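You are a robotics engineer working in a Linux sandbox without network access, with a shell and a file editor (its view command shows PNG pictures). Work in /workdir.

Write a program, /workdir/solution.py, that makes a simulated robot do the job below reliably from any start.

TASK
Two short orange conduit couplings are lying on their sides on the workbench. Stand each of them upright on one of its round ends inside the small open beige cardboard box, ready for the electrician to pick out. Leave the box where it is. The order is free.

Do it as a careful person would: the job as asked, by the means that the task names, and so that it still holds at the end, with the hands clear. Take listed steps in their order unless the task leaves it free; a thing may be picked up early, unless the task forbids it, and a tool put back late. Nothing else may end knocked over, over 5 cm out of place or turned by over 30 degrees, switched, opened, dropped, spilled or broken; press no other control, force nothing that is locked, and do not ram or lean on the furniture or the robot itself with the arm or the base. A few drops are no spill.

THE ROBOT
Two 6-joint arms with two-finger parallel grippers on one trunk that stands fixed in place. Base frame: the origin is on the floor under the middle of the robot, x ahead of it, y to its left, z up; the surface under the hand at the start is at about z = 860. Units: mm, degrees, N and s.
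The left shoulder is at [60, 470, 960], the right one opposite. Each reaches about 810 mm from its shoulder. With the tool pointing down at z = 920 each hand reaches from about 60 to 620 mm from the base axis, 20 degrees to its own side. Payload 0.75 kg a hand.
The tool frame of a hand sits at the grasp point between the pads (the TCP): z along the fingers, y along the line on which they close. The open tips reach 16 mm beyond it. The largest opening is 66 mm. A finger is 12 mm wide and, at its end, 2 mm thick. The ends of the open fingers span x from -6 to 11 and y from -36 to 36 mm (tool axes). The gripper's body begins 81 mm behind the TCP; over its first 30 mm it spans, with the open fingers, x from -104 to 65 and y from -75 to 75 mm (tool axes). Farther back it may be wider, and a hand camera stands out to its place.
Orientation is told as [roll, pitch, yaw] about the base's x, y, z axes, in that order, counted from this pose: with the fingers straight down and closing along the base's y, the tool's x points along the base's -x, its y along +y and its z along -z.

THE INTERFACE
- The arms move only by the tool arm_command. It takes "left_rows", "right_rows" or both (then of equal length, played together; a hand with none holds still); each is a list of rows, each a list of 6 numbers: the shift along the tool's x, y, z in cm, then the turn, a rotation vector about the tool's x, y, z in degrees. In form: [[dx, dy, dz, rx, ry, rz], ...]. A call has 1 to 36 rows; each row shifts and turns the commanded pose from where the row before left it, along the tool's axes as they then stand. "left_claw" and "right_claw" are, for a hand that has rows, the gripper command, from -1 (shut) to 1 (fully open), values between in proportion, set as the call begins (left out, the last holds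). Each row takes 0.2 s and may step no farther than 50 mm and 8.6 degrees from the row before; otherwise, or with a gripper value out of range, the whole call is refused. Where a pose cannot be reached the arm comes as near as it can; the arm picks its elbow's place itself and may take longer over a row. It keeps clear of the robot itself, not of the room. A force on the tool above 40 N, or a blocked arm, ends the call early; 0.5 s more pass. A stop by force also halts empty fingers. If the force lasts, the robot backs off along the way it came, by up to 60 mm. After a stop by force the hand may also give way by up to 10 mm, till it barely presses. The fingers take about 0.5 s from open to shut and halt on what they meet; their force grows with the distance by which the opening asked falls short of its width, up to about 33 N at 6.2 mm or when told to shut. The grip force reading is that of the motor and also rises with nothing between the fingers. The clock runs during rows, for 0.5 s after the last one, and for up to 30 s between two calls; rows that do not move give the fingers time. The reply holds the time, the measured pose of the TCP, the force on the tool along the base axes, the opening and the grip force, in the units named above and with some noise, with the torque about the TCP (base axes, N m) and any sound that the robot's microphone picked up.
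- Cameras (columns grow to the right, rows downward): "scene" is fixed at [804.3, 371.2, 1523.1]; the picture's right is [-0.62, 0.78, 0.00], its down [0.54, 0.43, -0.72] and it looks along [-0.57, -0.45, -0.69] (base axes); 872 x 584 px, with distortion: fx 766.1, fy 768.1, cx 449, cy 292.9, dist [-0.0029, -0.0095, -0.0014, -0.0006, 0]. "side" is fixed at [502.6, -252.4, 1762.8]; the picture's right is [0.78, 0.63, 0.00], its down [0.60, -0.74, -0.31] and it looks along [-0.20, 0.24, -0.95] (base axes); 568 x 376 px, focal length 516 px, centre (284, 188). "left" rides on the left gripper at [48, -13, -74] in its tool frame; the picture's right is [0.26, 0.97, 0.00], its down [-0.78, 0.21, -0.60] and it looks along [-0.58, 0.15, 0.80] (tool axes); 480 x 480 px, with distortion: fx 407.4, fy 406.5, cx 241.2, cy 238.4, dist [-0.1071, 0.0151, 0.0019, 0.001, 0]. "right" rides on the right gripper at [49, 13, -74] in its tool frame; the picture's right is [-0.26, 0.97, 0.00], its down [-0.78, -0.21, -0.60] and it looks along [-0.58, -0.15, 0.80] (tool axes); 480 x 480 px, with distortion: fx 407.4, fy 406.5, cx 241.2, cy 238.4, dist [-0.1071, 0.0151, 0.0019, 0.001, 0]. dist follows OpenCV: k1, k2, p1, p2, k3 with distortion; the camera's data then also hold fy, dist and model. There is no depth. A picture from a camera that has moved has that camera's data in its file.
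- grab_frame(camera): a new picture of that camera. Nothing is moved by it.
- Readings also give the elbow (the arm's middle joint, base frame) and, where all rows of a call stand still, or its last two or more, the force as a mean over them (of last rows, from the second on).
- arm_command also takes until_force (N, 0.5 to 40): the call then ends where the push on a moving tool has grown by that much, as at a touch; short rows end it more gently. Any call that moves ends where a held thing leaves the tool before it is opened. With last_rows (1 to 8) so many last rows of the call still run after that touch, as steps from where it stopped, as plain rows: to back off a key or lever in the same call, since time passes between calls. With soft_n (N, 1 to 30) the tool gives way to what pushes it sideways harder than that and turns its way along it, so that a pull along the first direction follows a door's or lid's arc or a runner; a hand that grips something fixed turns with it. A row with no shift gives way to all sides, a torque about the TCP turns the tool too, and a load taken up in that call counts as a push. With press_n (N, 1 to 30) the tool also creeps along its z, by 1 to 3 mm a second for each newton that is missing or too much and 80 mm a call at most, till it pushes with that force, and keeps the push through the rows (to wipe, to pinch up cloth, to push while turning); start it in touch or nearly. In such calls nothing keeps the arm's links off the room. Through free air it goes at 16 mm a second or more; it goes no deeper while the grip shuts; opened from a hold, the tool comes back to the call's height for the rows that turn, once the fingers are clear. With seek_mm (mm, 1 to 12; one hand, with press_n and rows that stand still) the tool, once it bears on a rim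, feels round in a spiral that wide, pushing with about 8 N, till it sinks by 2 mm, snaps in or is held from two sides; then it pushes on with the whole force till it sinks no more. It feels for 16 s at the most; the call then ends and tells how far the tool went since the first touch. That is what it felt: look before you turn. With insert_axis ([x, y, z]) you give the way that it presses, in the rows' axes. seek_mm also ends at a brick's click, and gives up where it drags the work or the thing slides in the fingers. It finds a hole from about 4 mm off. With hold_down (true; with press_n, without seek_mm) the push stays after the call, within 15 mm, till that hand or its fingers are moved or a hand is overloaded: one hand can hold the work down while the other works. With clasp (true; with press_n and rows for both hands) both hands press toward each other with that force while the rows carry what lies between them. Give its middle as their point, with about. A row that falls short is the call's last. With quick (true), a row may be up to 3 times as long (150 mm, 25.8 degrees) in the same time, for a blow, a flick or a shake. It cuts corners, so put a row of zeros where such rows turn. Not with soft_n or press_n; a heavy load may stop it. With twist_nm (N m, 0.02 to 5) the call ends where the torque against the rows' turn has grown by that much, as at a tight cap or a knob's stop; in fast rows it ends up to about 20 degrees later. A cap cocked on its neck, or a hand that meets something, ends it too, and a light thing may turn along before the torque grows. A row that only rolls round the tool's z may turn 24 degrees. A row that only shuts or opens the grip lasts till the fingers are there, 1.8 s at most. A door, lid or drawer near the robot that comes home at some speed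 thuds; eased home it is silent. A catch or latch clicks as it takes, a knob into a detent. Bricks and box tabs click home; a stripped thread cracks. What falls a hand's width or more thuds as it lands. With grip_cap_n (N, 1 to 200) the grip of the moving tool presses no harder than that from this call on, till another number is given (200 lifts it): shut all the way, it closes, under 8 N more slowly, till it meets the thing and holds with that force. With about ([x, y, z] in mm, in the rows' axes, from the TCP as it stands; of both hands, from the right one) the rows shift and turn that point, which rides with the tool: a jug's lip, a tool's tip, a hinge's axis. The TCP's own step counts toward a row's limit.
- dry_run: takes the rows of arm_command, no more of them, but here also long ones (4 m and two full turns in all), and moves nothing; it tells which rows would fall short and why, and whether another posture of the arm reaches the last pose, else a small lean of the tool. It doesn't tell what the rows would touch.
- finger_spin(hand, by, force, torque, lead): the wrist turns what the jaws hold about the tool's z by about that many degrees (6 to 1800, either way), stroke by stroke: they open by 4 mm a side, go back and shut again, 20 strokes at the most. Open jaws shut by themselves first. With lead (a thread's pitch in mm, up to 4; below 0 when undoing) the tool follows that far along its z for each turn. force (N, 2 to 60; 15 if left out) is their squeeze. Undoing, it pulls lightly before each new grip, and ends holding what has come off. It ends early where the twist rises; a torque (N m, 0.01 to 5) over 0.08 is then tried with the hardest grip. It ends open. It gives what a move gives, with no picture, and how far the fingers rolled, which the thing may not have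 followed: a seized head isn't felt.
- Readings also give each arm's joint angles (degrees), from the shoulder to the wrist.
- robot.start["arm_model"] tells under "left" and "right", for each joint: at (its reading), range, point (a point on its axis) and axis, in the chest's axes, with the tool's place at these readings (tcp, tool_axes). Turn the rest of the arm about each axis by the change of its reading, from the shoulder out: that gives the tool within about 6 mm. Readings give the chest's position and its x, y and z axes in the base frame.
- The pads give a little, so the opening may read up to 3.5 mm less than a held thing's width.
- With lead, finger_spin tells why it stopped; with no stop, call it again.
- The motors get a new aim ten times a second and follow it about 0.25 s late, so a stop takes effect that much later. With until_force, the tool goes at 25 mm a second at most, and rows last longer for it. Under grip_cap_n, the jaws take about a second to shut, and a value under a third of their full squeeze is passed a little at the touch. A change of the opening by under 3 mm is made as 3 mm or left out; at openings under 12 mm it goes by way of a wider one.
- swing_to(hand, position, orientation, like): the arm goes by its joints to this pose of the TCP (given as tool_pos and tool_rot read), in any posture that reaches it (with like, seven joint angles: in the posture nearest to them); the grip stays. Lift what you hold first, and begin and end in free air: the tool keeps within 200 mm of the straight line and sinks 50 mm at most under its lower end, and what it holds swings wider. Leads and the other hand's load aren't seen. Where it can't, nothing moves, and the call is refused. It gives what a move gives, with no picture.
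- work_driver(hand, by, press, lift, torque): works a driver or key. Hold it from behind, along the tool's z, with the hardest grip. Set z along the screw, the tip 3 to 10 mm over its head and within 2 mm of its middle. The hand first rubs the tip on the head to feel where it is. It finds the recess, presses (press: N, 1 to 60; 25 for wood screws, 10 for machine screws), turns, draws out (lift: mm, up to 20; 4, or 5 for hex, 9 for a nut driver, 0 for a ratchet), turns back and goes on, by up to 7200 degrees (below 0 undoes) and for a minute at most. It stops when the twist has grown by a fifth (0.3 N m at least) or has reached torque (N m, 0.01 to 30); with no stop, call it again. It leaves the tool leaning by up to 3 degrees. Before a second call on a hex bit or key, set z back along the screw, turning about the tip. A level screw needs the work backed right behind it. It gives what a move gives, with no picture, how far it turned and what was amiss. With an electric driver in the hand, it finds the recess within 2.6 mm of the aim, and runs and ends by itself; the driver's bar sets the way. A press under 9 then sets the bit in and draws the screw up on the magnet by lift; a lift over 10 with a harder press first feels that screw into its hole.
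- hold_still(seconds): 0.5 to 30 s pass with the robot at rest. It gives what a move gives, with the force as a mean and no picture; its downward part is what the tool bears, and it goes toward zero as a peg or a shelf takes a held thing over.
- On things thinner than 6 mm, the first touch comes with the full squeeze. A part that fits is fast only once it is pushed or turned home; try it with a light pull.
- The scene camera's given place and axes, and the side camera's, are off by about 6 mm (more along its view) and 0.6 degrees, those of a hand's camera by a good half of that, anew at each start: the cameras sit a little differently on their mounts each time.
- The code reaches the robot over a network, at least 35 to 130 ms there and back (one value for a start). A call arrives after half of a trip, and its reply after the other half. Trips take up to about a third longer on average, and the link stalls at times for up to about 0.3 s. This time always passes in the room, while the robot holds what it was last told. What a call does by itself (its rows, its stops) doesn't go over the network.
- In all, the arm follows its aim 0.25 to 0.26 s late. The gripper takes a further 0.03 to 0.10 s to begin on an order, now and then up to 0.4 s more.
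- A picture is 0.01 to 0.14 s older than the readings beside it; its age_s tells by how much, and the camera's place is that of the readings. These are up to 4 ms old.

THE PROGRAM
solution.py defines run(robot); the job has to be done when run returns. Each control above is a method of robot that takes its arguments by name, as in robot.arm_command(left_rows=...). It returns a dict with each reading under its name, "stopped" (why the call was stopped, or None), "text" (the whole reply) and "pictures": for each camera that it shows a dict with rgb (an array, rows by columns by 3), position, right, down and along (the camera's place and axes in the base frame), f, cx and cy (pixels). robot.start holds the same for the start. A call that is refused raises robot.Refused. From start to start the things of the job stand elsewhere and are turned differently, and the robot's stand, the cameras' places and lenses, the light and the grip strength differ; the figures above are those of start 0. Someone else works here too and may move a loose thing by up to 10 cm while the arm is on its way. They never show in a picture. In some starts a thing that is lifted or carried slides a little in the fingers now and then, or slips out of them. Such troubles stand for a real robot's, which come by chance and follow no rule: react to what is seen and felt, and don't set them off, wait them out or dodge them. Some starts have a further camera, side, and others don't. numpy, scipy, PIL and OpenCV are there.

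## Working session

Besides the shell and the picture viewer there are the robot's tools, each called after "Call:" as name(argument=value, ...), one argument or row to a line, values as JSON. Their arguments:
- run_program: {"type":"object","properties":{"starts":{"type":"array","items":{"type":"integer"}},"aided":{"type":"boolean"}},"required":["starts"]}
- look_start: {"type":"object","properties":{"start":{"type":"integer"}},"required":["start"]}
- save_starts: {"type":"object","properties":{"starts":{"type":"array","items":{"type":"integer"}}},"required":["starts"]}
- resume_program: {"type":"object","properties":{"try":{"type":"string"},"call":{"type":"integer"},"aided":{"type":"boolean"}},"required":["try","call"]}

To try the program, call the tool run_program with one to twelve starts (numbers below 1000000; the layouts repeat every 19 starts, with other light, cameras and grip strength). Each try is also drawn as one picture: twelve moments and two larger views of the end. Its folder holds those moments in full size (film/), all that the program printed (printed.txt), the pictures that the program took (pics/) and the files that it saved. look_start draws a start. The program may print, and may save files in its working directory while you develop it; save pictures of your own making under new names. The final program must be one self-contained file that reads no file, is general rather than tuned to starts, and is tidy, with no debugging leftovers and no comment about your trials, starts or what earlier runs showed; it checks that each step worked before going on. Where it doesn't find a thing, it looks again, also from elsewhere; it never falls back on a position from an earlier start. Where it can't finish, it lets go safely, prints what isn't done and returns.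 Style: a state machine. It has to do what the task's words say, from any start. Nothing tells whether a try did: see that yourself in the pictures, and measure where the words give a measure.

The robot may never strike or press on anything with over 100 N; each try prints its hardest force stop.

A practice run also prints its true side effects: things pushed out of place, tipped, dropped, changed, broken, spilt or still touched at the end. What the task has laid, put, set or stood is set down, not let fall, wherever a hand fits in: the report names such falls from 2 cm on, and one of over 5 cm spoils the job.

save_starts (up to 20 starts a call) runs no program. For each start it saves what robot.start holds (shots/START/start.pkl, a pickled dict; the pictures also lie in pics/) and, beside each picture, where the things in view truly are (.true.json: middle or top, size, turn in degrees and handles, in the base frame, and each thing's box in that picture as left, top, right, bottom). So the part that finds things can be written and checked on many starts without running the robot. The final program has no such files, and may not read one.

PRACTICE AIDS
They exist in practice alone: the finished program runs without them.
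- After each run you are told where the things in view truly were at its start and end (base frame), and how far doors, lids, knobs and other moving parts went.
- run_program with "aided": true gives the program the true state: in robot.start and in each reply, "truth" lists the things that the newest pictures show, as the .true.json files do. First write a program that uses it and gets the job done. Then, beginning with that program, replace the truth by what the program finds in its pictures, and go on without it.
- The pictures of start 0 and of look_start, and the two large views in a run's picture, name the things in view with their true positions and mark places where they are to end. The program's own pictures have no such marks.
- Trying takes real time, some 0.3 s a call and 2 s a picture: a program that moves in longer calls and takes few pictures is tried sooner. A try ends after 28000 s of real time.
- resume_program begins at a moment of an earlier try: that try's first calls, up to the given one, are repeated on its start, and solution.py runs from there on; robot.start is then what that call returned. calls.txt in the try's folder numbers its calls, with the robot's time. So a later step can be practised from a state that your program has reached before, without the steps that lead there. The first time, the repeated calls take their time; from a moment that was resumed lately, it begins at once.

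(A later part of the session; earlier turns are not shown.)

```bash
cd /workdir; grep -v "settle \|seen\|gone?\|    box\|  fit" runs/009_start10/log.txt | cut -c1-215 | sed 's/ tNone//g' | head -90
```

```text
[0#0] STATE calibrate 
[67#30] calib 1273 0.93 0.54 [284 176 212 234 212 174 177  47 154 239  33 237 201] [-0.2 -0.2 -0.2  0.8 -1.4 -1.9 -0.1 -0.5 -2.7 -0.2  0.2  0.   2.3 -0.1 -0.2 -0.   0.1  0. ] [-0.   0.1  0.  -0.6 -0.9  0.   0.1  0.5
[67#30] STATE locate c[284, -138, 873] y-90.0 t0 s[346, -10, 885] y95.0 t0 c[462, 133, 873] y128.0 t0
[80#37]   observe 4 B(350.7 -11.5 94.4) C(288.8 -138.9 873.0|-0.00 1.00 0.00) C(467.7 131.6 873.0|-0.61 0.79 0.00) 2
[80#37] STATE map_bench c[284, -138, 873] y-90.0 t0 s[346, -10, 885] y95.0 t0 c[462, 133, 873] y128.0 t0
[80#37] STATE choose c[284, -138, 873] y-90.0 t0 s[346, -10, 885] y95.0 t0 c[462, 133, 873] y128.0 t0
[80#37]   pick right -46 lie[ 289. -139.] tilt 44 op 46 cl [ 4 27 85 99] c 2.8 q [  38.    6.  133.   75.   36. -115.]
[80#37] STATE reach c[284, -138, 873] y-90.0 t0 s[346, -10, 885] y95.0 t0 c[462, 133, 873] y128.0 t0
[95#41] STATE take c[284, -138, 873] y-90.0 t0 s[346, -10, 885] y95.0 t0 c[462, 133, 873] y128.0 t0
[99#44]    low [0.3 0.5 0.5]
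[101#45]   gripped 25.5 C(-4.5 0.3 17.0|-0.72 -0.00 0.70)
[103#46] STATE carry c[285, -138, 916] y-89.0 t1 s[346, -10, 885] y95.0 t0 c[462, 133, 873] y128.0 t0
[103#47]   held 25.5 C(-4.5 0.0 17.0|0.72 0.00 -0.70) C(-7.2 0.0 16.3|0.76 -0.00 -0.66) 0.66 c[285, -138, 916] y-89.0 t1 s[346, -10, 885] y95.0 t0 c[462, 133, 873] y128.0 t0
[103#47]   place right -49 stand[ 348. -128.] tilt 49 op 46 cl [23 21 13 99] c 1.6 q [ 71.  22. 105. -56.  65. -61.]
[108#48] STATE aim c[341, -129, 920] y155.0 t94 s[346, -10, 885] y95.0 t0 c[462, 133, 873] y128.0 t0
[108#49]   held 25.5 C(-7.2 0.0 16.3|0.76 -0.00 -0.66) C(-8.0 -0.0 16.4|0.69 -0.00 -0.72) 0.84 c[341, -129, 920] y155.0 t94 s[346, -10, 885] y95.0 t0 c[462, 133, 873] y128.0 t0
[108#50] SETBACK a coupling slid in the fingers
[108#50] STATE carry c[341, -129, 920] y155.0 t94 s[346, -10, 885] y95.0 t0 c[462, 133, 873] y128.0 t0
[108#51]   held 25.5 C(-8.0 -0.0 16.4|0.69 -0.00 -0.72) C(-8.0 0.0 16.3|0.69 -0.00 -0.72) 0.77 c[341, -129, 920] y155.0 t94 s[346, -10, 885] y95.0 t0 c[462, 133, 873] y128.0 t0
[108#51]   place right -44 stand[372. -92.] tilt 44 op 46 cl [26 21 23 99] c 1.6 q [ 34.  23. 101.  55.  54.  76.]
[118#53] STATE aim c[368, -93, 927] y146.0 t89 s[346, -10, 885] y95.0 t0 c[462, 133, 873] y128.0 t0
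[118#54]   held 25.5 C(-8.0 0.0 16.3|0.69 -0.00 -0.72) C(-8.0 -0.0 16.0|0.71 -0.00 -0.71) 0.62 c[368, -93, 927] y146.0 t89 s[346, -10, 885] y95.0 t0 c[462, 133, 873] y128.0 t0
[118#55] STATE set_down c[368, -93, 927] y146.0 t89 s[346, -10, 885] y95.0 t0 c[462, 133, 873] y128.0 t0
[124#60]    low [0.2 0.  1.1]
[125#61]    low [0.2 0.  1.1]
[126#62]    low [0.3 0.3 0.9]
[126#62]   down c[368, -91, 883] y-141.0 t90 s[346, -10, 885] y95.0 t0 c[462, 133, 873] y128.0 t0
[130#64] STATE locate c[368, -90, 883] y-36.0 t90 s[346, -10, 885] y95.0 t0 c[462, 133, 873] y128.0 t0
[139#70]   observe 3 B(350.7 -11.3 94.3) C(467.5 131.5 873.0|-0.62 0.79 0.00) C(372.7 -91.7 882.5|0.00 0.00 1.00) 2
[139#70] STATE choose c[368, -90, 883] y-36.0 t90 s[346, -10, 885] y95.0 t0 c[462, 133, 873] y128.0 t0
[139#70]   pick right 0 stand[373. -92.] tilt 0 op 46 cl [30 83 17 99] c 1.3 q [ 51.  30.  76.   1.  75. -64.]
[139#70] STATE reach c[368, -90, 883] y-36.0 t90 s[346, -10, 885] y95.0 t0 c[462, 133, 873] y128.0 t0
[151#74] STATE take c[368, -90, 883] y-36.0 t90 s[346, -10, 885] y95.0 t0 c[462, 133, 873] y128.0 t0
[158#80]    low [ 0.4 -0.4  1.3]
[159#81]    low [-0.   0.6 -0.1]
[162#82]   gripped 26.1 C(3.6 0.3 23.4|-0.00 -0.00 -1.00)
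[163#83] STATE carry c[369, -91, 925] y-154.0 t90 s[346, -10, 885] y95.0 t0 c[462, 133, 873] y128.0 t0
[163#84]   held 26.1 C(3.6 0.0 23.4|-0.00 -0.00 -1.00) C(3.6 0.0 22.7|-0.01 -0.00 -1.00) 0.41 c[369, -91, 925] y-154.0 t90 s[346, -10, 885] y95.0 t0 c[462, 133, 873] y128.0 t0
[163#84]   place right 0 box[-15.   0.] tilt 0 op 37 cl [32 99  3 99] c 0.4 q [ 57.  38.  61.   0.  82. 142.]
[171#85] STATE aim c[346, -26, 944] y76.0 t90 s[346, -10, 885] y95.0 t0 c[462, 133, 873] y128.0 t0
[171#86]   held 26.1 C(3.6 0.0 22.7|-0.01 -0.00 -1.00) C(3.7 0.0 23.1|-0.03 -0.00 -1.00) 0.35 c[346, -26, 944] y76.0 t90 s[346, -10, 885] y95.0 t0 c[462, 133, 873] y128.0 t0
[171#87] STATE set_down c[346, -26, 944] y76.0 t90 s[346, -10, 885] y95.0 t0 c[462, 133, 873] y128.0 t0
[182#97]    low [-0.3 -1.5  1.7]
[184#98]    low [-0.4 -1.4  1.8]
[185#99]    low [0.1 0.3 2. ]
[185#99]   down c[347, -25, 887] y93.0 t91 s[346, -10, 885] y95.0 t0 c[462, 133, 873] y128.0 t0
[189#101] STATE locate c[347, -26, 887] y124.0 t90 s[346, -10, 885] y95.0 t0 c[462, 133, 873] y128.0 t0
[202#111]   observe 5 B(350.6 -11.4 94.3) C(352.8 -26.9 885.5|0.00 0.00 1.00) C(467.7 131.7 873.0|-0.61 0.79 0.00) 2
[202#111] STATE choose c[347, -26, 887] y124.0 t90 s[346, -10, 885] y95.0 t0 c[462, 133, 873] y128.0 t0
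[202#111]   pick left 90 lie[468. 132.] tilt 0 op 46 cl [ 6 24 75 99] c 3.8 q [ 40.  42.  61.  -1.  80. -10.]
[202#111] STATE reach c[347, -26, 887] y124.0 t90 s[346, -10, 885] y95.0 t0 c[462, 133, 873] y128.0 t0
[218#116] STATE take c[347, -26, 887] y124.0 t90 s[346, -10, 885] y95.0 t0 c[462, 133, 873] y128.0 t0
[225#123]    low [0.1 0.3 1. ]
[226#124]    low [-0.1  0.   0.6]
[229#125]   gripped 25.5 C(7.5 0.1 9.6|1.00 0.00 -0.00)
[231#126] STATE carry c[347, -26, 887] y124.0 t90 s[346, -10, 885] y95.0 t0 c[463, 132, 915] y128.0 t0
[231#127]   held 25.5 C(7.5 0.0 9.6|-1.00 -0.00 0.00) C(6.6 0.0 7.8|-1.00 -0.00 0.03) 0.62 c[347, -26, 887] y124.0 t90 s[346, -10, 885] y95.0 t0 c[463, 132, 915] y128.0 t0
[231#127]   place left 92 lie[336. 100.] tilt 2 op 46 cl [ 5 37 20 65] c 2.9 q [  54.   26.   88.    0.   69. -125.]
[236#128] STATE aim c[347, -26, 887] y124.0 t90 s[346, -10, 885] y95.0 t0 c[331, 102, 913] y0.0 t2
[236#129]   held 25.5 C(6.6 0.0 7.8|-1.00 -0.00 0.03) C(7.0 0.0 6.0|-1.00 -0.00 0.00) 0.17 c[347, -26, 887] y124.0 t90 s[346, -10, 885] y95.0 t0 c[331, 102, 913] y0.0 t2
[236#130] STATE set_down c[347, -26, 887] y124.0 t90 s[346, -10, 885] y95.0 t0 c[331, 102, 913] y0.0 t2
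[241#134]    low [-0.1 -0.3  2.5]
[242#135]    low [ 0.6 -1.3  2.4]
[243#136]    low [ 0.6 -1.2  2.4]
[243#136]   down c[347, -26, 887] y124.0 t90 s[346, -10, 885] y95.0 t0 c[331, 100, 873] y1.0 t1
[247#138] STATE locate c[347, -26, 887] y124.0 t90 s[346, -10, 885] y95.0 t0 c[331, 100, 873] y1.0 t0
[259#148]   observe 5 B(350.3 -11.8 94.4) C(353.3 -28.2 885.5|0.00 0.00 1.00) C(336.1 98.8 873.0|1.00 0.01 0.00) 2
[259#148] STATE choose c[347, -26, 887] y124.0 t90 s[346, -10, 885] y95.0 t0 c[331, 100, 873] y1.0 t0
[259#148]   pick left 56 lie[336.  99.] tilt 34 op 46 cl [ 4 30 19 67] c 2.7 q [ 43.  46.  60.  22. 101.  44.]
[259#148] STATE reach c[347, -26, 887] y124.0 t90 s[346, -10, 885] y95.0 t0 c[331, 100, 873] y1.0 t0
[272#152] STATE take c[347, -26, 887] y124.0 t90 s[346, -10, 885] y95.0 t0 c[331, 100, 873] y1.0 t0
[277#157]    low [ 0.4 -0.  -0. ]
[280#158]   gripped 25.5 C(8.7 0.0 12.8|-0.83 0.00 -0.56)
[282#159] STATE carry c[347, -26, 887] y124.0 t90 s[346, -10, 885] y95.0 t0 c[331, 101, 917] y1.0 t0
[282#160]   held 25.5 C(8.7 0.0 12.8|-0.83 0.00 -0.56) C(9.8 0.0 8.6|-0.81 0.00 -0.58) 0.22 c[347, -26, 887] y124.0 t90 s[346, -10, 885] y95.0 t0 c[331, 101, 917] y1.0 t0
[282#160]   place left 54 stand[372.  76.] tilt 54 op 46 cl [19 19 16 68] c 1.6 q [  33.   41.   75.   52.   86. -116.]
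[287#161] STATE aim c[347, -26, 887] y124.0 t90 s[346, -10, 885] y95.0 t0 c[364, 76, 921] y-120.0 t88
[287#162]   held 25.5 C(9.8 0.0 8.6|-0.81 0.00 -0.58) C(10.7 -0.0 4.4|-0.80 0.00 -0.60) 0.23 c[347, -26, 887] y124.0 t90 s[346, -10, 885] y95.0 t0 c[364, 76, 921] y-120.0 t88
[287#163] SETBACK a coupling slid in the fingers
[287#163] STATE carry c[347, -26, 887] y124.0 t90 s[346, -10, 885] y95.0 t0 c[364, 76, 921] y-120.0 t88
[287#164]   held 25.5 C(10.7 -0.0 4.4|-0.80 0.00 -0.60) C(11.4 0.0 4.8|-0.75 0.00 -0.66) 0.33 c[347, -26, 887] y124.0 t90 s[346, -10, 885] y95.0 t0 c[364, 76, 921] y-120.0 t88
[287#164]   place left 49 stand[372.  76.] tilt 49 op 46 cl [17 27 13 64] c 1.6 q [  35.   39.   76.   47.   83. -114.]
[289#165] STATE aim c[347, -26, 887] y124.0 t90 s[346, -10, 885] y95.0 t0 c[364, 75, 922] y-132.0 t83
[289#166]   held 25.5 C(11.4 0.0 4.8|-0.75 0.00 -0.66) C(10.8 0.0 4.0|-0.78 0.00 -0.62) 0.27 c[347, -26, 887] y124.0 t90 s[346, -10, 885] y95.0 t0 c[364, 75, 922] y-132.0 t83
[289#167] STATE set_down c[347, -26, 887] y124.0 t90 s[346, -10, 885] y95.0 t0 c[364, 75, 922] y-132.0 t83
[296#172]    low [ 0.8 -0.3  3.8]
[297#173]    low [ 0.7 -0.4  3.8]
[298#174]    low [ 0.8 -0.5  3.8]
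[298#174]   down c[347, -26, 887] y124.0 t90 s[346, -10, 885] y95.0 t0 c[363, 73, 883] y-132.0 t86
[301#176] STATE locate c[347, -26, 887] y124.0 t90 s[346, -10, 885] y95.0 t0 c[364, 75, 883] y-121.0 t90
```

View /workdir/runs/009_start10/film.png

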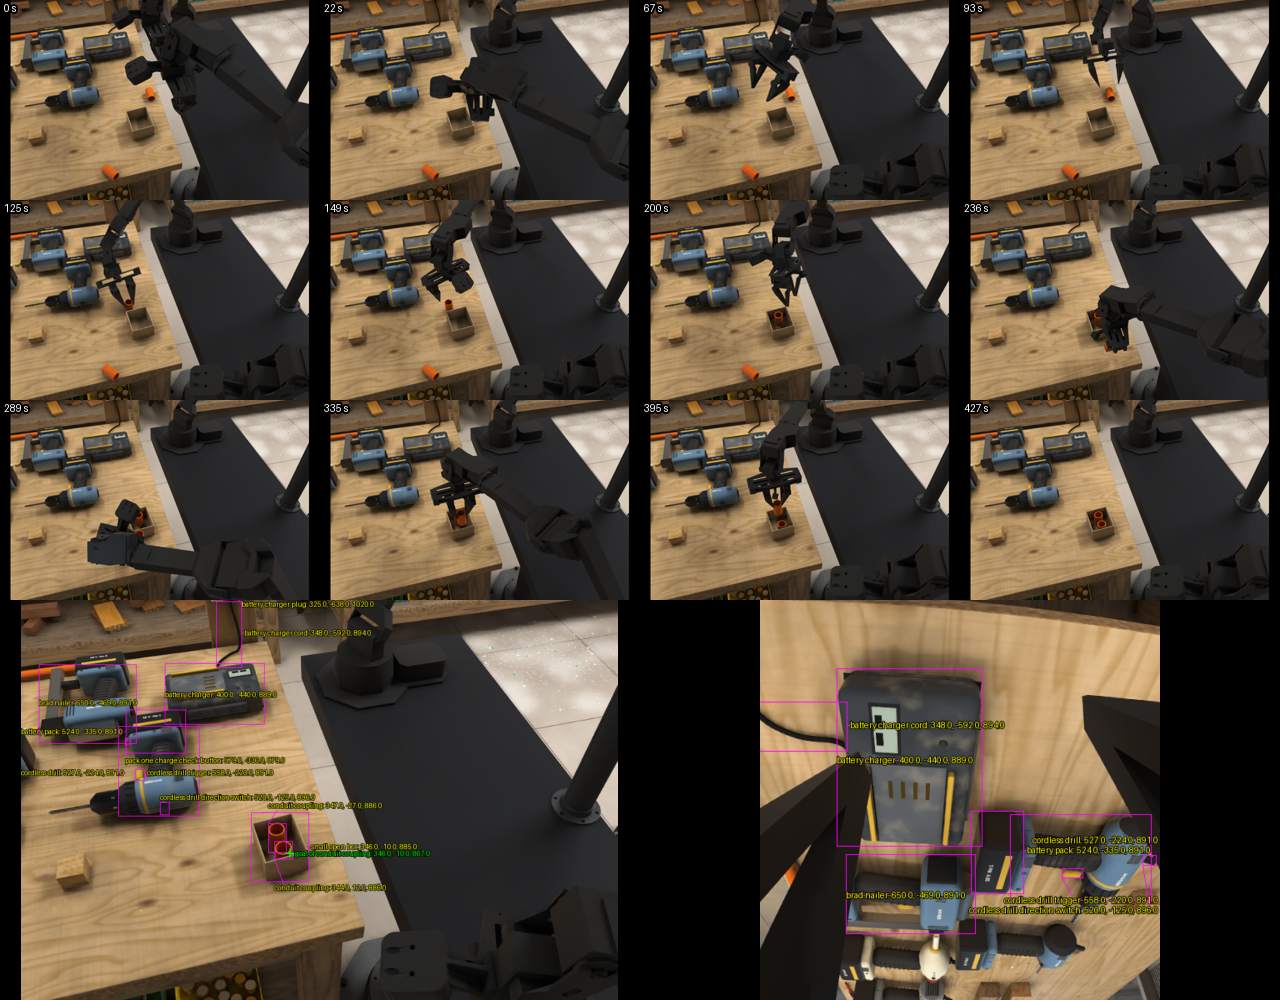

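```bash
cd /workdir && cat build.sh && wc -l src/*.py && cat src/p1_base.py src/p2_arm.py
```

```text
#!/bin/bash
cd /workdir
if [ "$1" = final ]; then cat src/p*.py | grep -v '#DEV$' > solution.py; else cat src/p*.py src/dev.py > solution.py; fi
python3 -m pyflakes solution.py 2>/dev/null; python3 -c "import ast;ast.parse(open('solution.py').read())"
   57 src/dev.py
   88 src/p1_base.py
  213 src/p2_arm.py
  205 src/p3_view.py
  183 src/p4_things.py
  165 src/p5_couplings.py
   89 src/p6_bench.py
  218 src/p7_plan.py
  387 src/p8_job.py
 1605 total
"""Stand two orange conduit couplings upright in the small cardboard box.

The arms and cameras are first calibrated against the grain of the bench.  Each
coupling is then brought to the box by a planned chain of pick-and-place steps,
every one of which is checked with the cameras.  Units: mm, degrees, base frame.
"""
from dataclasses import dataclass, replace

import cv2
import numpy as np
from scipy import ndimage
from scipy.optimize import least_squares, minimize
from scipy.spatial.transform import Rotation

BENCH_Z = 860.0
BENCH_AREA = (180.0, 900.0, -620.0, 480.0)      # x and y limits of the mapped area
RADIUS, LENGTH = 13.0, 45.0                     # a coupling
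BOX_SIZE, BOX_WALL = (85.0, 70.0, 50.0), 3.0
BOX_INNER = np.array(BOX_SIZE[:2]) / 2 - BOX_WALL
RIM_Z, FLOOR_Z = BENCH_Z + BOX_SIZE[2], BENCH_Z + BOX_WALL
COUPLINGS = 2
FULL_OPENING, GRIP_FORCE = 66.0, 20.0
GRIP_POINT = np.array([3.0, 0.0, 9.0])          # in the tool frame, between the finger tips
BENCH_GAP, BOX_GAP = 6.0, 3.0                   # room between an open finger and a coupling
DARK = 4.05                                     # log brightness of fingers and black plastic
EDGE_PIXELS = 0.3                               # how far outlines lie inside the true edge

UP = np.array([0.0, 0.0, 1.0])
TOOL_DOWN = np.diag([-1.0, 1.0, -1.0])


# ------------------------------------------------------------------ geometry

def turn(axis, degrees):
    """Rotation matrices about the x (0), y (1) or z (2) axis."""
    angle = np.radians(degrees)
    i, j = (axis + 1) % 3, (axis + 2) % 3
    R = np.zeros(np.shape(angle) + (3, 3))
    R[..., axis, axis] = 1
    R[..., i, i] = R[..., j, j] = np.cos(angle)
    R[..., j, i] = np.sin(angle)
    R[..., i, j] = -np.sin(angle)
    return R


def from_vector(degrees):
    return Rotation.from_rotvec(degrees, degrees=True).as_matrix()


def to_vector(R):
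    return Rotation.from_matrix(R).as_rotvec(degrees=True)


def transposed(R):
    return np.swapaxes(R, -1, -2)


def apply(R, v):
    return (R @ np.asarray(v, float)[..., None])[..., 0]


def norm(v):
    return np.linalg.norm(v, axis=-1)


def heading(v):
    return np.degrees(np.arctan2(v[..., 1], v[..., 0]))


def combinations(*values):
    """Every combination of the given values, as one flat array for each."""
    return [a.ravel() for a in np.meshgrid(*values, indexing="ij")]


def frame_along(z, x):
    """Axes with this z, and their x as near to the given one as can be."""
    y = np.cross(z, x)
    if norm(y) < 0.05:
        y = np.cross(z, [1.0, 0.0, 0.0])
    y = y / norm(y)
    return np.column_stack([np.cross(y, z), y, z])


def tool_axes(azimuth, tilt, roll):
    """The tool leaning by tilt from straight down toward azimuth, rolled about its z."""
    return turn(2, azimuth) @ turn(1, -np.asarray(tilt)) @ TOOL_DOWN @ turn(2, roll)


# ----------------------------------------------------------------------- arms

def finger_points(opening):
    """Points along the four edges of each wedge-shaped finger, in the tool frame."""
    z = np.array([16, 12, 8, 4, 0, -4, -8, -12, -17, -23, -30, -38, -47, -57, -68])
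    stations = [-70, -55, -30, -10, 0, 10, 16]
    half = np.interp(z, stations, [32, 32, 23, 14, 10, 7, 6])
    middle = np.interp(z, stations, [0, 0, 0, 1, 2, 3, 3])
    thick = np.interp(z, stations, [30, 30, 25, 15, 9.5, 4.5, 2])
    return [np.vstack([np.column_stack([middle + edge * half, side * (opening / 2 + back), z])
                       for edge in (-1, 1) for back in (0 * thick, thick)]) for side in (-1, 1)]


class Arm:
    """Kinematics, calibration and friction-compensated motion of one arm."""

    ROW_MM, ROW_DEGREES, ROW_JOINT, ROWS_PER_CALL = 45.0, 8.3, 12.0, 36
    STILL = [0.0] * 6
    PARKED = np.array([20.0, -35.0, 115.0, 0.0, 95.0, 0.0])

    def __init__(self, robot, name):
        self.robot, self.name = robot, name
        model = robot.start["arm_model"][name]
        self.joints = np.any(model["axis"], axis=1)
        at, axis, point, limits = (np.array(model[key], float)[self.joints]
                                   for key in ("at", "axis", "point", "range"))
        upper, fore, hand = point[2] - point[1], point[4] - point[2], model["tcp"] - point[4]
        self.shoulder = point[1] + robot.start["chest position"]
        self.upper, self.fore, self.hand = norm(upper), norm(fore), norm(hand)
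        outward = np.cross(axis[1], UP)
        self.crank = np.degrees(np.arctan2(upper @ outward, upper[2])) - at[1]
        self.sign = np.sign([axis[0] @ UP, 1, 1, axis[3] @ fore, 1, axis[5] @ hand])
        self.side = np.sign(self.shoulder[1])
        self.low, self.high = limits[:, 0] + 5, limits[:, 1] - 5
        self.low[2] = self.crank + 14       # the elbow never straightens
        self.low[4] = 10                    # nor does the wrist
        self.errors = np.zeros(18)          # joint zeros, arm base, camera mount
        self.read(robot.start)
        self.aim = self.q.copy()            # the commanded pose, as joint angles
        self.trim = np.zeros(6)             # lag that the friction model has missed
        p, R = self.nominal(self.q)
        camera = View(robot.start["pictures"][name])
        self.mount = R.T @ (camera.t - p), R.T @ camera.R

    # kinematics

    def links(self, q):
        """Elbow, wrist, TCP and tool axes of the ideal arm."""
        a = np.moveaxis(np.asarray(q) * self.sign, -1, 0)
        waist = turn(2, a[0])
        elbow = self.shoulder + self.upper * (waist @ turn(1, a[1] + self.crank))[..., 2]
        R = waist @ turn(1, a[1] + a[2])
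        wrist = elbow + self.fore * R[..., 2]
        R = R @ turn(2, a[3]) @ turn(1, a[4]) @ turn(2, a[5])
        return elbow, wrist, wrist + self.hand * R[..., 2], R

    def nominal(self, q):
        return self.links(q)[2:]

    def nominal_joints(self, p, R):
        """Joint angles of the ideal arm, elbow up and wrist bent forward."""
        w = p - self.hand * R[..., 2] - self.shoulder
        d, a, b = norm(w), self.upper, self.fore
        bend = np.degrees(np.arccos(np.clip((d * d - a * a - b * b) / (2 * a * b), -1, 1)))
        lean = np.degrees(np.arctan2(norm(w[..., :2]), w[..., 2])
                          - np.arccos(np.clip((a * a + d * d - b * b) / (2 * a * d), -1, 1)))
        M = transposed(turn(2, heading(w)) @ turn(1, lean + bend)) @ R
        q = [heading(w), lean - self.crank, bend + self.crank, heading(M[..., 2]),
             np.degrees(np.arccos(np.clip(M[..., 2, 2], -1, 1))),
             np.degrees(np.arctan2(M[..., 2, 1], -M[..., 2, 0]))]
        return np.stack(q, -1) * self.sign

    def pose(self, q=None):
        """Where the tool truly is at these readings."""
        p, R = self.nominal((self.q if q is None else q) + self.errors[:6])
        base = from_vector(self.errors[9:12])
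        return (p - self.shoulder) @ base.T + self.shoulder + self.errors[6:9], base @ R

    def solve(self, p, R):
        """The readings at which the tool truly has this pose."""
        base = from_vector(self.errors[9:12])
        p = (p - self.errors[6:9] - self.shoulder) @ base + self.shoulder
        return self.nominal_joints(p, base.T @ R) - self.errors[:6]

    def allows(self, q):
        inside = ((q > self.low) & (q < self.high)).all(-1)
        return inside & (abs(q[..., 3]) < 110) & (abs(q[..., 0]) < 100)

    def camera(self, p, R):
        """Place and axes of the hand camera when the tool has this pose."""
        return (p + R @ (self.mount[0] + self.errors[12:15]),
                R @ from_vector(self.errors[15:]) @ self.mount[1])

    def joints_of_view(self, view):
        R = view.R @ self.mount[1].T
        return self.nominal_joints(view.t - R @ self.mount[0], R)

    # motion

    def read(self, reply):
        R = Rotation.from_euler("xyz", reply[self.name + "_tool_rot"], degrees=True).as_matrix()
        self.q = self.nominal_joints(np.array(reply[self.name + "_tool_pos"]), R @ TOOL_DOWN)
        self.width = reply[self.name + "_width"]

    def lead(self, q, way):
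        """How far the command must lie ahead of joints that turn this way (-1, 0 or 1)."""
        _, wrist, tcp, _ = self.links(q)
        load = norm(((wrist + tcp) / 2 - self.shoulder)[:2]) / 500
        sag = np.array([0, 0.2 - 1.6 * load, -0.38, 0, 0, 0])
        friction = np.array([0.13, 0.2 + 0.92 * load, 0.48, 0.15, 0.26, 0.2])
        return sag + way * friction + self.trim

    def anchor(self):
        """Make the commanded pose known again, without moving."""
        self.trim = np.zeros(6)
        self.aim = self.q + self.lead(self.q, 0)
        p, R = self.nominal(self.aim)
        like = np.zeros(len(self.joints))
        like[self.joints] = self.q
        angles = Rotation.from_matrix(R @ TOOL_DOWN).as_euler("xyz", degrees=True)
        try:
            self.read(self.robot.swing_to(hand=self.name, position=p.tolist(),
                                          orientation=angles.tolist(), like=like.tolist()))
        except self.robot.Refused as why:
            LOG('REFUSED', why)  #DEV
            self.aim = self.q.copy()

    def rows_to(self, aim):
        """Rows that lead the commanded pose to aim along a line in joint space."""
        count = 1
        while True:
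            p, R = self.nominal(np.linspace(self.aim, aim, count + 1))
            shifts = apply(transposed(R[:-1]), np.diff(p, axis=0))
            turns = to_vector(transposed(R[:-1]) @ R[1:])
            excess = max(norm(shifts).max() / self.ROW_MM, norm(turns).max() / self.ROW_DEGREES,
                         abs(aim - self.aim).max() / count / self.ROW_JOINT)
            if excess <= 1:
                self.aim = aim
                return np.hstack([shifts / 10, turns]).tolist()
            count = max(count + 1, int(count * excess))

    def send(self, rows, **options):
        """Play rows; False if the robot cut them short."""
        for first in range(0, len(rows), self.ROWS_PER_CALL):
            part = rows[first:first + self.ROWS_PER_CALL]
            reply = self.robot.arm_command(**{self.name + "_rows": part}, **options)
            self.read(reply)
            if reply["stopped"] or "out of reach" in reply["text"]:
                LOG('STOP', self.name, reply['stopped'], [l for l in reply['text'].split('\n') if 'reach' in l], self.q, self.width)  #DEV
                self.anchor()
                return False
        return True

    def follow(self, path):
        """Go through joint positions, leading each joint by its lag."""
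        self.trim = self.trim * np.exp(-abs(path[-1] - self.q).max() / 40)
        rows, mark = [], self.q
        for q in path:
            way = np.sign(q - mark) * (abs(q - mark) > 0.07)
            mark = np.where(way, q, mark)
            rows += self.rows_to(q + self.lead(q, way))
        if not self.send(rows + [self.STILL]):
            return False
        self.trim = np.clip(self.trim + 0.6 * abs(way) * (path[-1] - self.q), -0.8, 0.8)
        return True

    def slide(self, p, R, step=10.0):
        """Move the tool along a straight line."""
        here, axes = self.pose()
        swing = to_vector(axes.T @ R)
        count = int(max(norm(p - here) / step, norm(swing) / 6)) + 1
        share = np.linspace(0, 1, count + 1)[1:, None]
        return self.follow(self.solve(here + share * (p - here), axes @ from_vector(share * swing)))

    def settle(self, p, R, tolerance=1.2, weights=(1, 1, 0.5)):
        """Correct what friction has left of the error; False if too much remains."""
        for _ in range(5):
            here, axes = self.pose()
            askew = norm(to_vector(axes.T @ R)) > 1.2
            LOG('   settle', here - p, to_vector(axes @ R.T))  #DEV
            if norm((here - p) * weights) < tolerance and not askew:
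                return True
            if not self.follow([self.solve(p, R if askew else axes)]):
                return False
        LOG('   settled', self.pose()[0] - p)  #DEV
        return norm((self.pose()[0] - p) * weights) < 2 * tolerance + 1

    def open_to(self, width):
        claw = float(np.clip(2 * width / FULL_OPENING - 1, -1, 1))
        return self.send([self.STILL] * 3, **{self.name + "_claw": claw})

    def grip(self):
        return self.send([self.STILL] * 5, grip_cap_n=GRIP_FORCE, **{self.name + "_claw": -1.0})

    def look(self):
        view = View(self.robot.grab_frame(camera=self.name)["pictures"][self.name], self)
        view.place()
        return view

    # shape

    def shape(self, opening):
        """Balls (centres in the tool frame, radii) that outline the hand; fingers come first."""
        rail = [(x, y, -90, 17) for x in (-20, 20) for y in (-60, -36, -12, 12, 36, 60)]
        housing = [(x, y, z, 17) for x, z in ((-94, -111), (-94, -132), (-68, -108), (-45, -105))
                   for y in (-12, 12)]
        camera = [(*(self.mount[0] + [3, 0, -9]), 16)]
        wrist = [(-5, 0, -125, 42), (0, 0, -165, 42), (0, 0, -200, 48)]
        body = np.array(rail + housing + camera + wrist, float)
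        fingers = np.vstack(finger_points(opening))
        return np.vstack([fingers, body[:, :3]]), np.append(np.zeros(len(fingers)), body[:, 3])
```

```bash
cd /workdir && cat src/p3_view.py src/p4_things.py
```

```text
# -------------------------------------------------------------------- cameras

class View:
    """A picture with the lens and pose of its camera."""

    def __init__(self, picture, arm=None):
        self.rgb = np.asarray(picture["rgb"])
        self.focal = np.array([picture["f"], picture.get("fy", picture["f"])], float)
        self.centre = np.array([picture["cx"], picture["cy"]], float)
        self.dist = np.array(picture.get("dist", np.zeros(5)), float)
        u, _, v = np.linalg.svd(np.array([picture[k] for k in ("right", "down", "along")]).T)
        self.t, self.R = np.array(picture["position"], float), u @ v
        self.told = self.t, self.R
        self.arm = arm
        self.q = arm.joints_of_view(self) if arm else None
        self.fingers = self.finger_mask()
        self.log = np.log(cv2.GaussianBlur(self.rgb.astype(np.float32), (0, 0), 0.7) + 6)
        self.grey = self.log.mean(2)
        self.wood, self.orange = self.colours()

    def place(self, error=None):
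        """Put the camera where the calibration says it is."""
        if self.arm:
            self.t, self.R = self.arm.camera(*self.arm.pose(self.q))
        else:
            self.t, self.R = self.told[0] + error[:3], from_vector(error[3:]) @ self.told[1]

    def project(self, points):
        """Pixels of points; far outside the picture for those not in front of it."""
        c = (points - self.t) @ self.R
        depth = np.maximum(c[..., 2], 1e-3)
        x, y = c[..., 0] / depth, c[..., 1] / depth
        r = np.minimum(x * x + y * y, 2.0)
        k1, k2, p1, p2, k3 = self.dist
        gain = 1 + r * (k1 + r * (k2 + r * k3))
        near = r < 2.0
        u = x * gain + near * (2 * p1 * x * y + p2 * (r + 2 * x * x))
        v = y * gain + near * (2 * p2 * x * y + p1 * (r + 2 * y * y))
        return np.clip(np.stack([u, v], -1) * self.focal + self.centre, -9999, 9999)

    def faces(self, point, border=0):
        """Whether a point falls in the picture, so many pixels from its border."""
        pixel = self.project(point)
        return bool(((pixel > border) & (pixel < np.array(self.grey.shape[::-1]) - border)).all())

    def rays(self, pixels):
        """Lines of sight in the camera's own axes."""
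        flat = ((np.asarray(pixels, float) - self.centre) / self.focal).reshape(-1, 1, 2)
        flat = cv2.undistortPoints(flat, np.eye(3), self.dist).reshape(-1, 2)
        return np.column_stack([flat, np.ones(len(flat))])

    def on_level(self, pixels, z):
        d = self.rays(pixels) @ self.R.T
        return self.t + d * ((z - self.t[2]) / np.minimum(d[:, 2], -1e-3))[:, None]

    def sample(self, image, points, outside=0):
        """Values of an image at a two-dimensional array of points in the room."""
        pixels = self.project(points).astype(np.float32)
        return cv2.remap(image.astype(np.float32), pixels, None, cv2.INTER_LINEAR,
                         borderValue=(outside,) * 3)

    def finger_mask(self):
        """Where a hand's camera may see its own fingers."""
        mask = np.zeros(self.rgb.shape[:2], np.uint8)
        if self.arm:
            p, R = self.arm.nominal(self.q)
            for finger in finger_points(self.arm.width):
                points = p + finger @ R.T
                pixels = self.project(points[(points - self.t) @ self.R[:, 2] > 10])
                cv2.fillConvexPoly(mask, cv2.convexHull(pixels.astype(np.int32)), 1)
        return cv2.dilate(mask, np.ones((25, 25))) > 0

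    def colours(self):
        """Masks of wood or cardboard and of orange, judged against the bench's own hue."""
        red = self.log[..., 0] - self.log[..., 1]
        yellow = self.log[..., 1] - self.log[..., 2]
        warm = (red > 0.02) & (red < 0.5) & (yellow > 0.17) & (yellow < 0.65) & (self.grey > 4.2)
        hue = (np.median(red[warm]), np.median(yellow[warm])) if warm.sum() > 2000 else (0.2, 0.33)
        red, yellow = red - hue[0], yellow - hue[1]
        wood = (abs(red) < 0.13) & (yellow > -0.15) & (yellow < 0.33) & (self.grey > 3.6)
        orange = (red > 0.27) & (yellow > -0.1) & (self.log[..., 0] > 4.0)
        return (wood & ~(self.fingers & (self.grey < 4.45)),
                orange & ~(self.fingers & (self.log[..., 0] < 4.5)))


class Grid:
    """Square cells over the bench; rows run along x and columns along y."""

    def __init__(self, step, area=BENCH_AREA):
        self.step, self.origin = step, np.array([area[0], area[2]])
        self.x, self.y = np.meshgrid(np.arange(area[0], area[1], step),
                                     np.arange(area[2], area[3], step), indexing="ij")

    def points(self, z):
        return np.stack([self.x, self.y, np.full(self.x.shape, float(z))], -1)

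    def place(self, cells):
        return self.origin + self.step * np.asarray(cells)


# ---------------------------------------------------------------- calibration

def grain_features(view):
    """Distinct spots of wood grain: places on the bench, descriptors, lines of sight."""
    grid = Grid(0.8)
    points = grid.points(BENCH_Z)
    reach = norm(points - view.t)
    usable = (view.sample(view.wood, points) > 0.9) & (view.t[2] - BENCH_Z > 0.38 * reach)
    usable = cv2.erode(usable.astype(np.uint8), np.ones((11, 11)))
    if usable.sum() < 3000:
        return None
    left, top, width, height = cv2.boundingRect(usable)
    window = np.s_[top:top + height, left:left + width]
    grey = view.sample(view.grey, points[window])
    grain = cv2.GaussianBlur(grey, (0, 0), 0.8) - cv2.GaussianBlur(grey, (0, 0), 7)
    grain = np.clip(128 + 900 * grain, 0, 255).astype(np.uint8)
    detector = cv2.SIFT_create(contrastThreshold=0.02, enable_precise_upscale=True)
    keys = sorted(detector.detect(grain, usable[window]), key=lambda k: -k.response)[:1500]
    keys = list({key.pt: key for key in keys}.values())
    if len(keys) < 20:
        return None
    for key in keys:
        key.angle = 0
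    keys, descriptors = detector.compute(grain, keys)
    xy = grid.place(np.array([key.pt[::-1] for key in keys]) + (top, left))
    spots = np.column_stack([xy, np.full(len(xy), BENCH_Z)])
    return xy, descriptors, view.rays(view.project(spots))


def match_grain(first, second):
    """Lines of sight to the same spots of the bench in two views."""
    pairs = [(a.queryIdx, a.trainIdx)
             for a, b in cv2.BFMatcher().knnMatch(first[1], second[1], k=2)
             if a.distance < 0.8 * b.distance]
    pairs = np.array(pairs, int).reshape(-1, 2)
    pairs = pairs[norm(first[0][pairs[:, 0]] - second[0][pairs[:, 1]]) < 90]
    if len(pairs) < 12:
        return None
    _, good = cv2.findHomography(first[0][pairs[:, 0]], second[0][pairs[:, 1]], cv2.RANSAC, 1.2)
    if good is None or good.sum() < 12:
        return None
    pairs = pairs[good.ravel() > 0]
    pairs = pairs[::len(pairs) // 30 + 1]
    return first[2][pairs[:, 0]], second[2][pairs[:, 1]]


class Calibration:
    """Finds the errors of arms and cameras that make all views of the bench agree."""

    ARM_SPREAD = np.array([1.2, 0.6, 0.6, 2.5, 2.5, 2.5] + [2.0] * 3 + [0.4] * 3
                          + [2.5] * 3 + [0.3] * 3)
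    SCENE_SPREAD = np.array([8.0] * 3 + [0.8] * 3)

    def __init__(self, arms):
        self.arms = arms
        self.scene_error = np.zeros(6)
        self.views, self.features, self.matches = [], [], []
        self.agreeing = np.zeros(0, int)

    def add(self, view):
        features = grain_features(view)
        for i, other in enumerate(self.features):
            rays = features and other and match_grain(features, other)
            if rays:
                self.matches.append((len(self.views), i) + rays)
        self.views.append(view)
        self.features.append(features)

    def adopt(self, x):
        for i, arm in enumerate(self.arms):
            arm.errors = x[18 * i:18 * i + 18].copy()
        self.scene_error = x[-6:].copy()
        for view in self.views:
            view.place(self.scene_error)

    def solve(self):
        self.agreeing = np.zeros(len(self.views), int)
        if not self.matches:
            return
        i, j = (np.concatenate([[m[k]] * len(m[2]) for m in self.matches]) for k in (0, 1))
        a, b = (np.vstack([m[k] for m in self.matches]) for k in (2, 3))
        spread = np.concatenate([self.ARM_SPREAD] * len(self.arms) + [self.SCENE_SPREAD])

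        def misses(x):
            self.adopt(x)
            t, R = np.array([v.t for v in self.views]), np.array([v.R for v in self.views])
            d = apply(R[i], a)
            spots = t[i] + d * ((BENCH_Z - t[i, 2]) / d[:, 2])[:, None]
            seen = apply(transposed(R[j]), spots - t[j])
            return (seen[:, :2] / seen[:, 2:] - b[:, :2]) * 400

        x = np.concatenate([arm.errors for arm in self.arms] + [self.scene_error])
        for scale in (30.0, 5.0, 1.5, 0.7, 0.7):
            weight = 1 / np.sqrt(1 + (norm(misses(x))[:, None] / scale) ** 2)
            x = least_squares(lambda x: np.append(misses(x) * weight, x / spread), x,
                              x_scale=spread, method="lm", max_nfev=3 * len(x)).x
        good = norm(misses(x)) < 1.5
        self.agreeing = np.bincount(np.append(i[good], j[good]), minlength=len(self.views))
        LOG('calib', len(good), good.mean(), np.median(norm(misses(x))), self.agreeing, *[a.errors for a in self.arms], self.scene_error)  #DEV

    def trusted_views(self, arm=None):
        return [view for view, count in zip(self.views, self.agreeing)
                if count >= 25 and (arm is None or view.arm is arm)]


# --------------------------------------------------------------------- things

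@dataclass
class Box:
    xy: np.ndarray
    yaw: float

    @property
    def middle(self):
        return np.append(self.xy, BENCH_Z + BOX_SIZE[2] / 2)

    def near(self, other):
        return norm(self.xy - other.xy) < 4 and abs((self.yaw - other.yaw + 90) % 180 - 90) < 5

    def local(self, points):
        return (points - np.append(self.xy, BENCH_Z)) @ turn(2, self.yaw)

    def world(self, points):
        return points @ turn(2, self.yaw).T + np.append(self.xy, BENCH_Z)

    def corners(self, half, height):
        signs = np.array([[1, 1], [-1, 1], [-1, -1], [1, -1]])
        return self.world(np.column_stack([signs * half, np.full(4, height)]))

    def contains(self, point):
        return bool((abs(self.local(point)[:2]) < BOX_INNER).all())

    def distance(self, points):
        """Distance from points to the box as a solid block."""
        local = self.local(points)
        over = abs(local[..., :2]) - BOX_INNER - BOX_WALL
        return solid_distance(solid_distance(over[..., 0], over[..., 1]), local[..., 2] - BOX_SIZE[2])

    def room_inside(self, points):
        """Distance from points to the box as a pit whose edge is the rim."""
        local = self.local(points)
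        return solid_distance((BOX_INNER - abs(local[..., :2])).min(-1), local[..., 2] - BOX_SIZE[2])

    def hides(self, eye, points):
        """Whether a wall stands between the eye and each point."""
        eye, end = self.local(eye), self.local(points)
        rise = np.maximum(BOX_SIZE[2] - end[:, 2:], 0) / np.maximum(eye[2] - end[:, 2:], 1e-3)
        start, way = end[:, :2], (eye - end)[:, :2] * np.minimum(rise, 1)
        within = (abs(start) < BOX_INNER).all(1) & (abs(start + way) < BOX_INNER).all(1)
        way = np.where(abs(way) < 1e-6, 1e-6, way)
        cuts = (np.array([-1, 1])[:, None, None] * (BOX_INNER + BOX_WALL) - start) / way
        crosses = np.maximum(cuts.min(0).max(1), 0) < np.minimum(cuts.max(0).min(1), 1)
        return crosses & ~within & (end[:, 2] < BOX_SIZE[2])


@dataclass
class Coupling:
    centre: np.ndarray
    axis: np.ndarray

    @property
    def upright(self):
        return abs(self.axis[2]) > 0.97

    def rings(self, stations, radius, count):
        """Circles of points round the axis."""
        angle, along = combinations(np.arange(count) * 2 * np.pi / count, stations)
        local = np.column_stack([radius * np.cos(angle), radius * np.sin(angle), along])
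        return self.centre + local @ frame_along(self.axis, UP).T

    def rims(self):
        return self.rings([-LENGTH / 2, LENGTH / 2], RADIUS, 24)

    def filling(self):
        return self.rings(np.linspace(-0.45, 0.45, 6) * LENGTH, 0.88 * RADIUS, 8)

    def distance(self, points):
        along = (points - self.centre) @ self.axis
        across = norm(points - self.centre - along[..., None] * self.axis)
        return solid_distance(across - RADIUS, abs(along) - LENGTH / 2)

    def near(self, other):
        return norm(self.centre - other.centre) < 3 and norm(np.cross(self.axis, other.axis)) < 0.08

    def moved(self, p, R):
        return Coupling(p + R @ self.centre, R @ self.axis)

    def seen_from(self, p, R):
        return Coupling((self.centre - p) @ R, self.axis @ R)


def solid_distance(a, b):
    """Distance to the solid in which both of two signed distances are negative."""
    return np.hypot(np.maximum(a, 0), np.maximum(b, 0)) + np.minimum(np.maximum(a, b), 0)


def lying(x, y, yaw, level=BENCH_Z):
    return Coupling(np.array([x, y, level + RADIUS]), turn(2, yaw)[:, 0])


def standing(x, y, level=BENCH_Z):
    return Coupling(np.array([x, y, level + LENGTH / 2]), UP)


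# ------------------------------------------------------------ finding the box

def search_box(views, area=BENCH_AREA):
    """The place where the box's light rim round its darker inside shows best."""
    grid = Grid(1.5, area)
    points = grid.points(RIM_Z)
    slopes, seen = np.zeros(grid.x.shape + (2,), np.float32), np.zeros(grid.x.shape, np.float32)
    for view in views:
        grey = cv2.GaussianBlur(view.sample(view.grey, points), (0, 0), 0.7)
        card = cv2.erode((view.sample(view.wood, points) > 0.5).astype(np.uint8), np.ones((3, 3)))
        slope = np.stack(np.gradient(grey), -1)
        slopes += slope * (card / np.hypot(norm(slope), 0.05))[..., None]
        seen += card
    slopes /= np.maximum(seen, 1 + 0.15 * (len(views) - 1))[..., None]
    half = BOX_INNER / grid.step
    best = (-1.0, None)
    for yaw in np.arange(0, 180, 4.0):
        axes = turn(2, yaw)[:2, :2].T
        sides = []
        for k in (0, 1):
            across = (slopes @ axes[k]).astype(np.float32)
            for sign in (-1, 1):
                line = (sign * half[k] * axes[k]
                        + np.linspace(-0.92, 0.92, 14)[:, None] * half[1 - k] * axes[1 - k])
                sides.append(sign * shifted_mean(across, np.rint(line).astype(int)))
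        score = rim_score(np.array(sides))
        cell = np.unravel_index(score.argmax(), score.shape)
        if score[cell] > best[0]:
            best = (score[cell], Box(grid.place(cell), yaw))
    return best[1]


def shifted_mean(image, shifts):
    pad = abs(shifts).max()
    padded, (rows, columns) = np.pad(image, pad), image.shape
    return sum(padded[i:i + rows, j:j + columns] for i, j in shifts + pad) / len(shifts)


def rim_score(sides):
    return 0.6 * sides.mean(0) + 0.4 * sides.min(0)


def rim_edges(box, views):
    """For each side, how strongly the rim's inner edge shows, and how much of it is in view."""
    along = np.linspace(-0.9, 0.9, 20)
    normals = np.array([[1, 0], [-1, 0], [0, 1], [0, -1]])[:, None]
    edge = (normals + along[:, None] * normals[..., ::-1]) * BOX_INNER
    strength, count = np.zeros(4), np.zeros(4)
    for view in views:
        grey, card = [], 1
        for offset in (-1.2, 1.2):
            points = box.world(np.dstack([edge + offset * normals, np.full((4, 20), BOX_SIZE[2])]))
            grey.append(view.sample(view.grey, points))
            card = card * view.sample(view.wood, points)
        rise = grey[1] - grey[0]
        strength += (card * rise / np.hypot(rise, 0.25)).sum(1)
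        count += card.sum(1)
    return strength / np.maximum(count, 8 * len(views)), count / (20 * len(views))


def refine_box(box, views):
    """The best fit near this one, and how strongly its rim shows."""
    def cost(x):
        return -rim_edges(Box(x[:2], x[2]), views)[0].mean()

    start = np.append(box.xy, box.yaw)
    starts = start + np.column_stack(combinations([-2, 0, 2], [-2, 0, 2], [-2, 0, 2]))
    start = min(starts, key=cost)
    fit = minimize(cost, start, method="Nelder-Mead",
                   options={"initial_simplex": start + np.vstack([np.zeros(3), np.eye(3)]),
                            "xatol": 0.05, "fatol": 1e-3})
    return Box(fit.x[:2], fit.x[2]), -fit.fun


def find_box(views, last=None):
    """The box, if the pictures show it; where it was last seen is tried first."""
    fits = [refine_box(last, views)] if last else []
    if not fits or fits[0][1] < 0.5:
        fits.append(refine_box(search_box(views), views))
    LOG('    box', *fits)  #DEV
    box, score = max(fits, key=lambda fit: fit[1])
    return box if score > 0.42 else None
```

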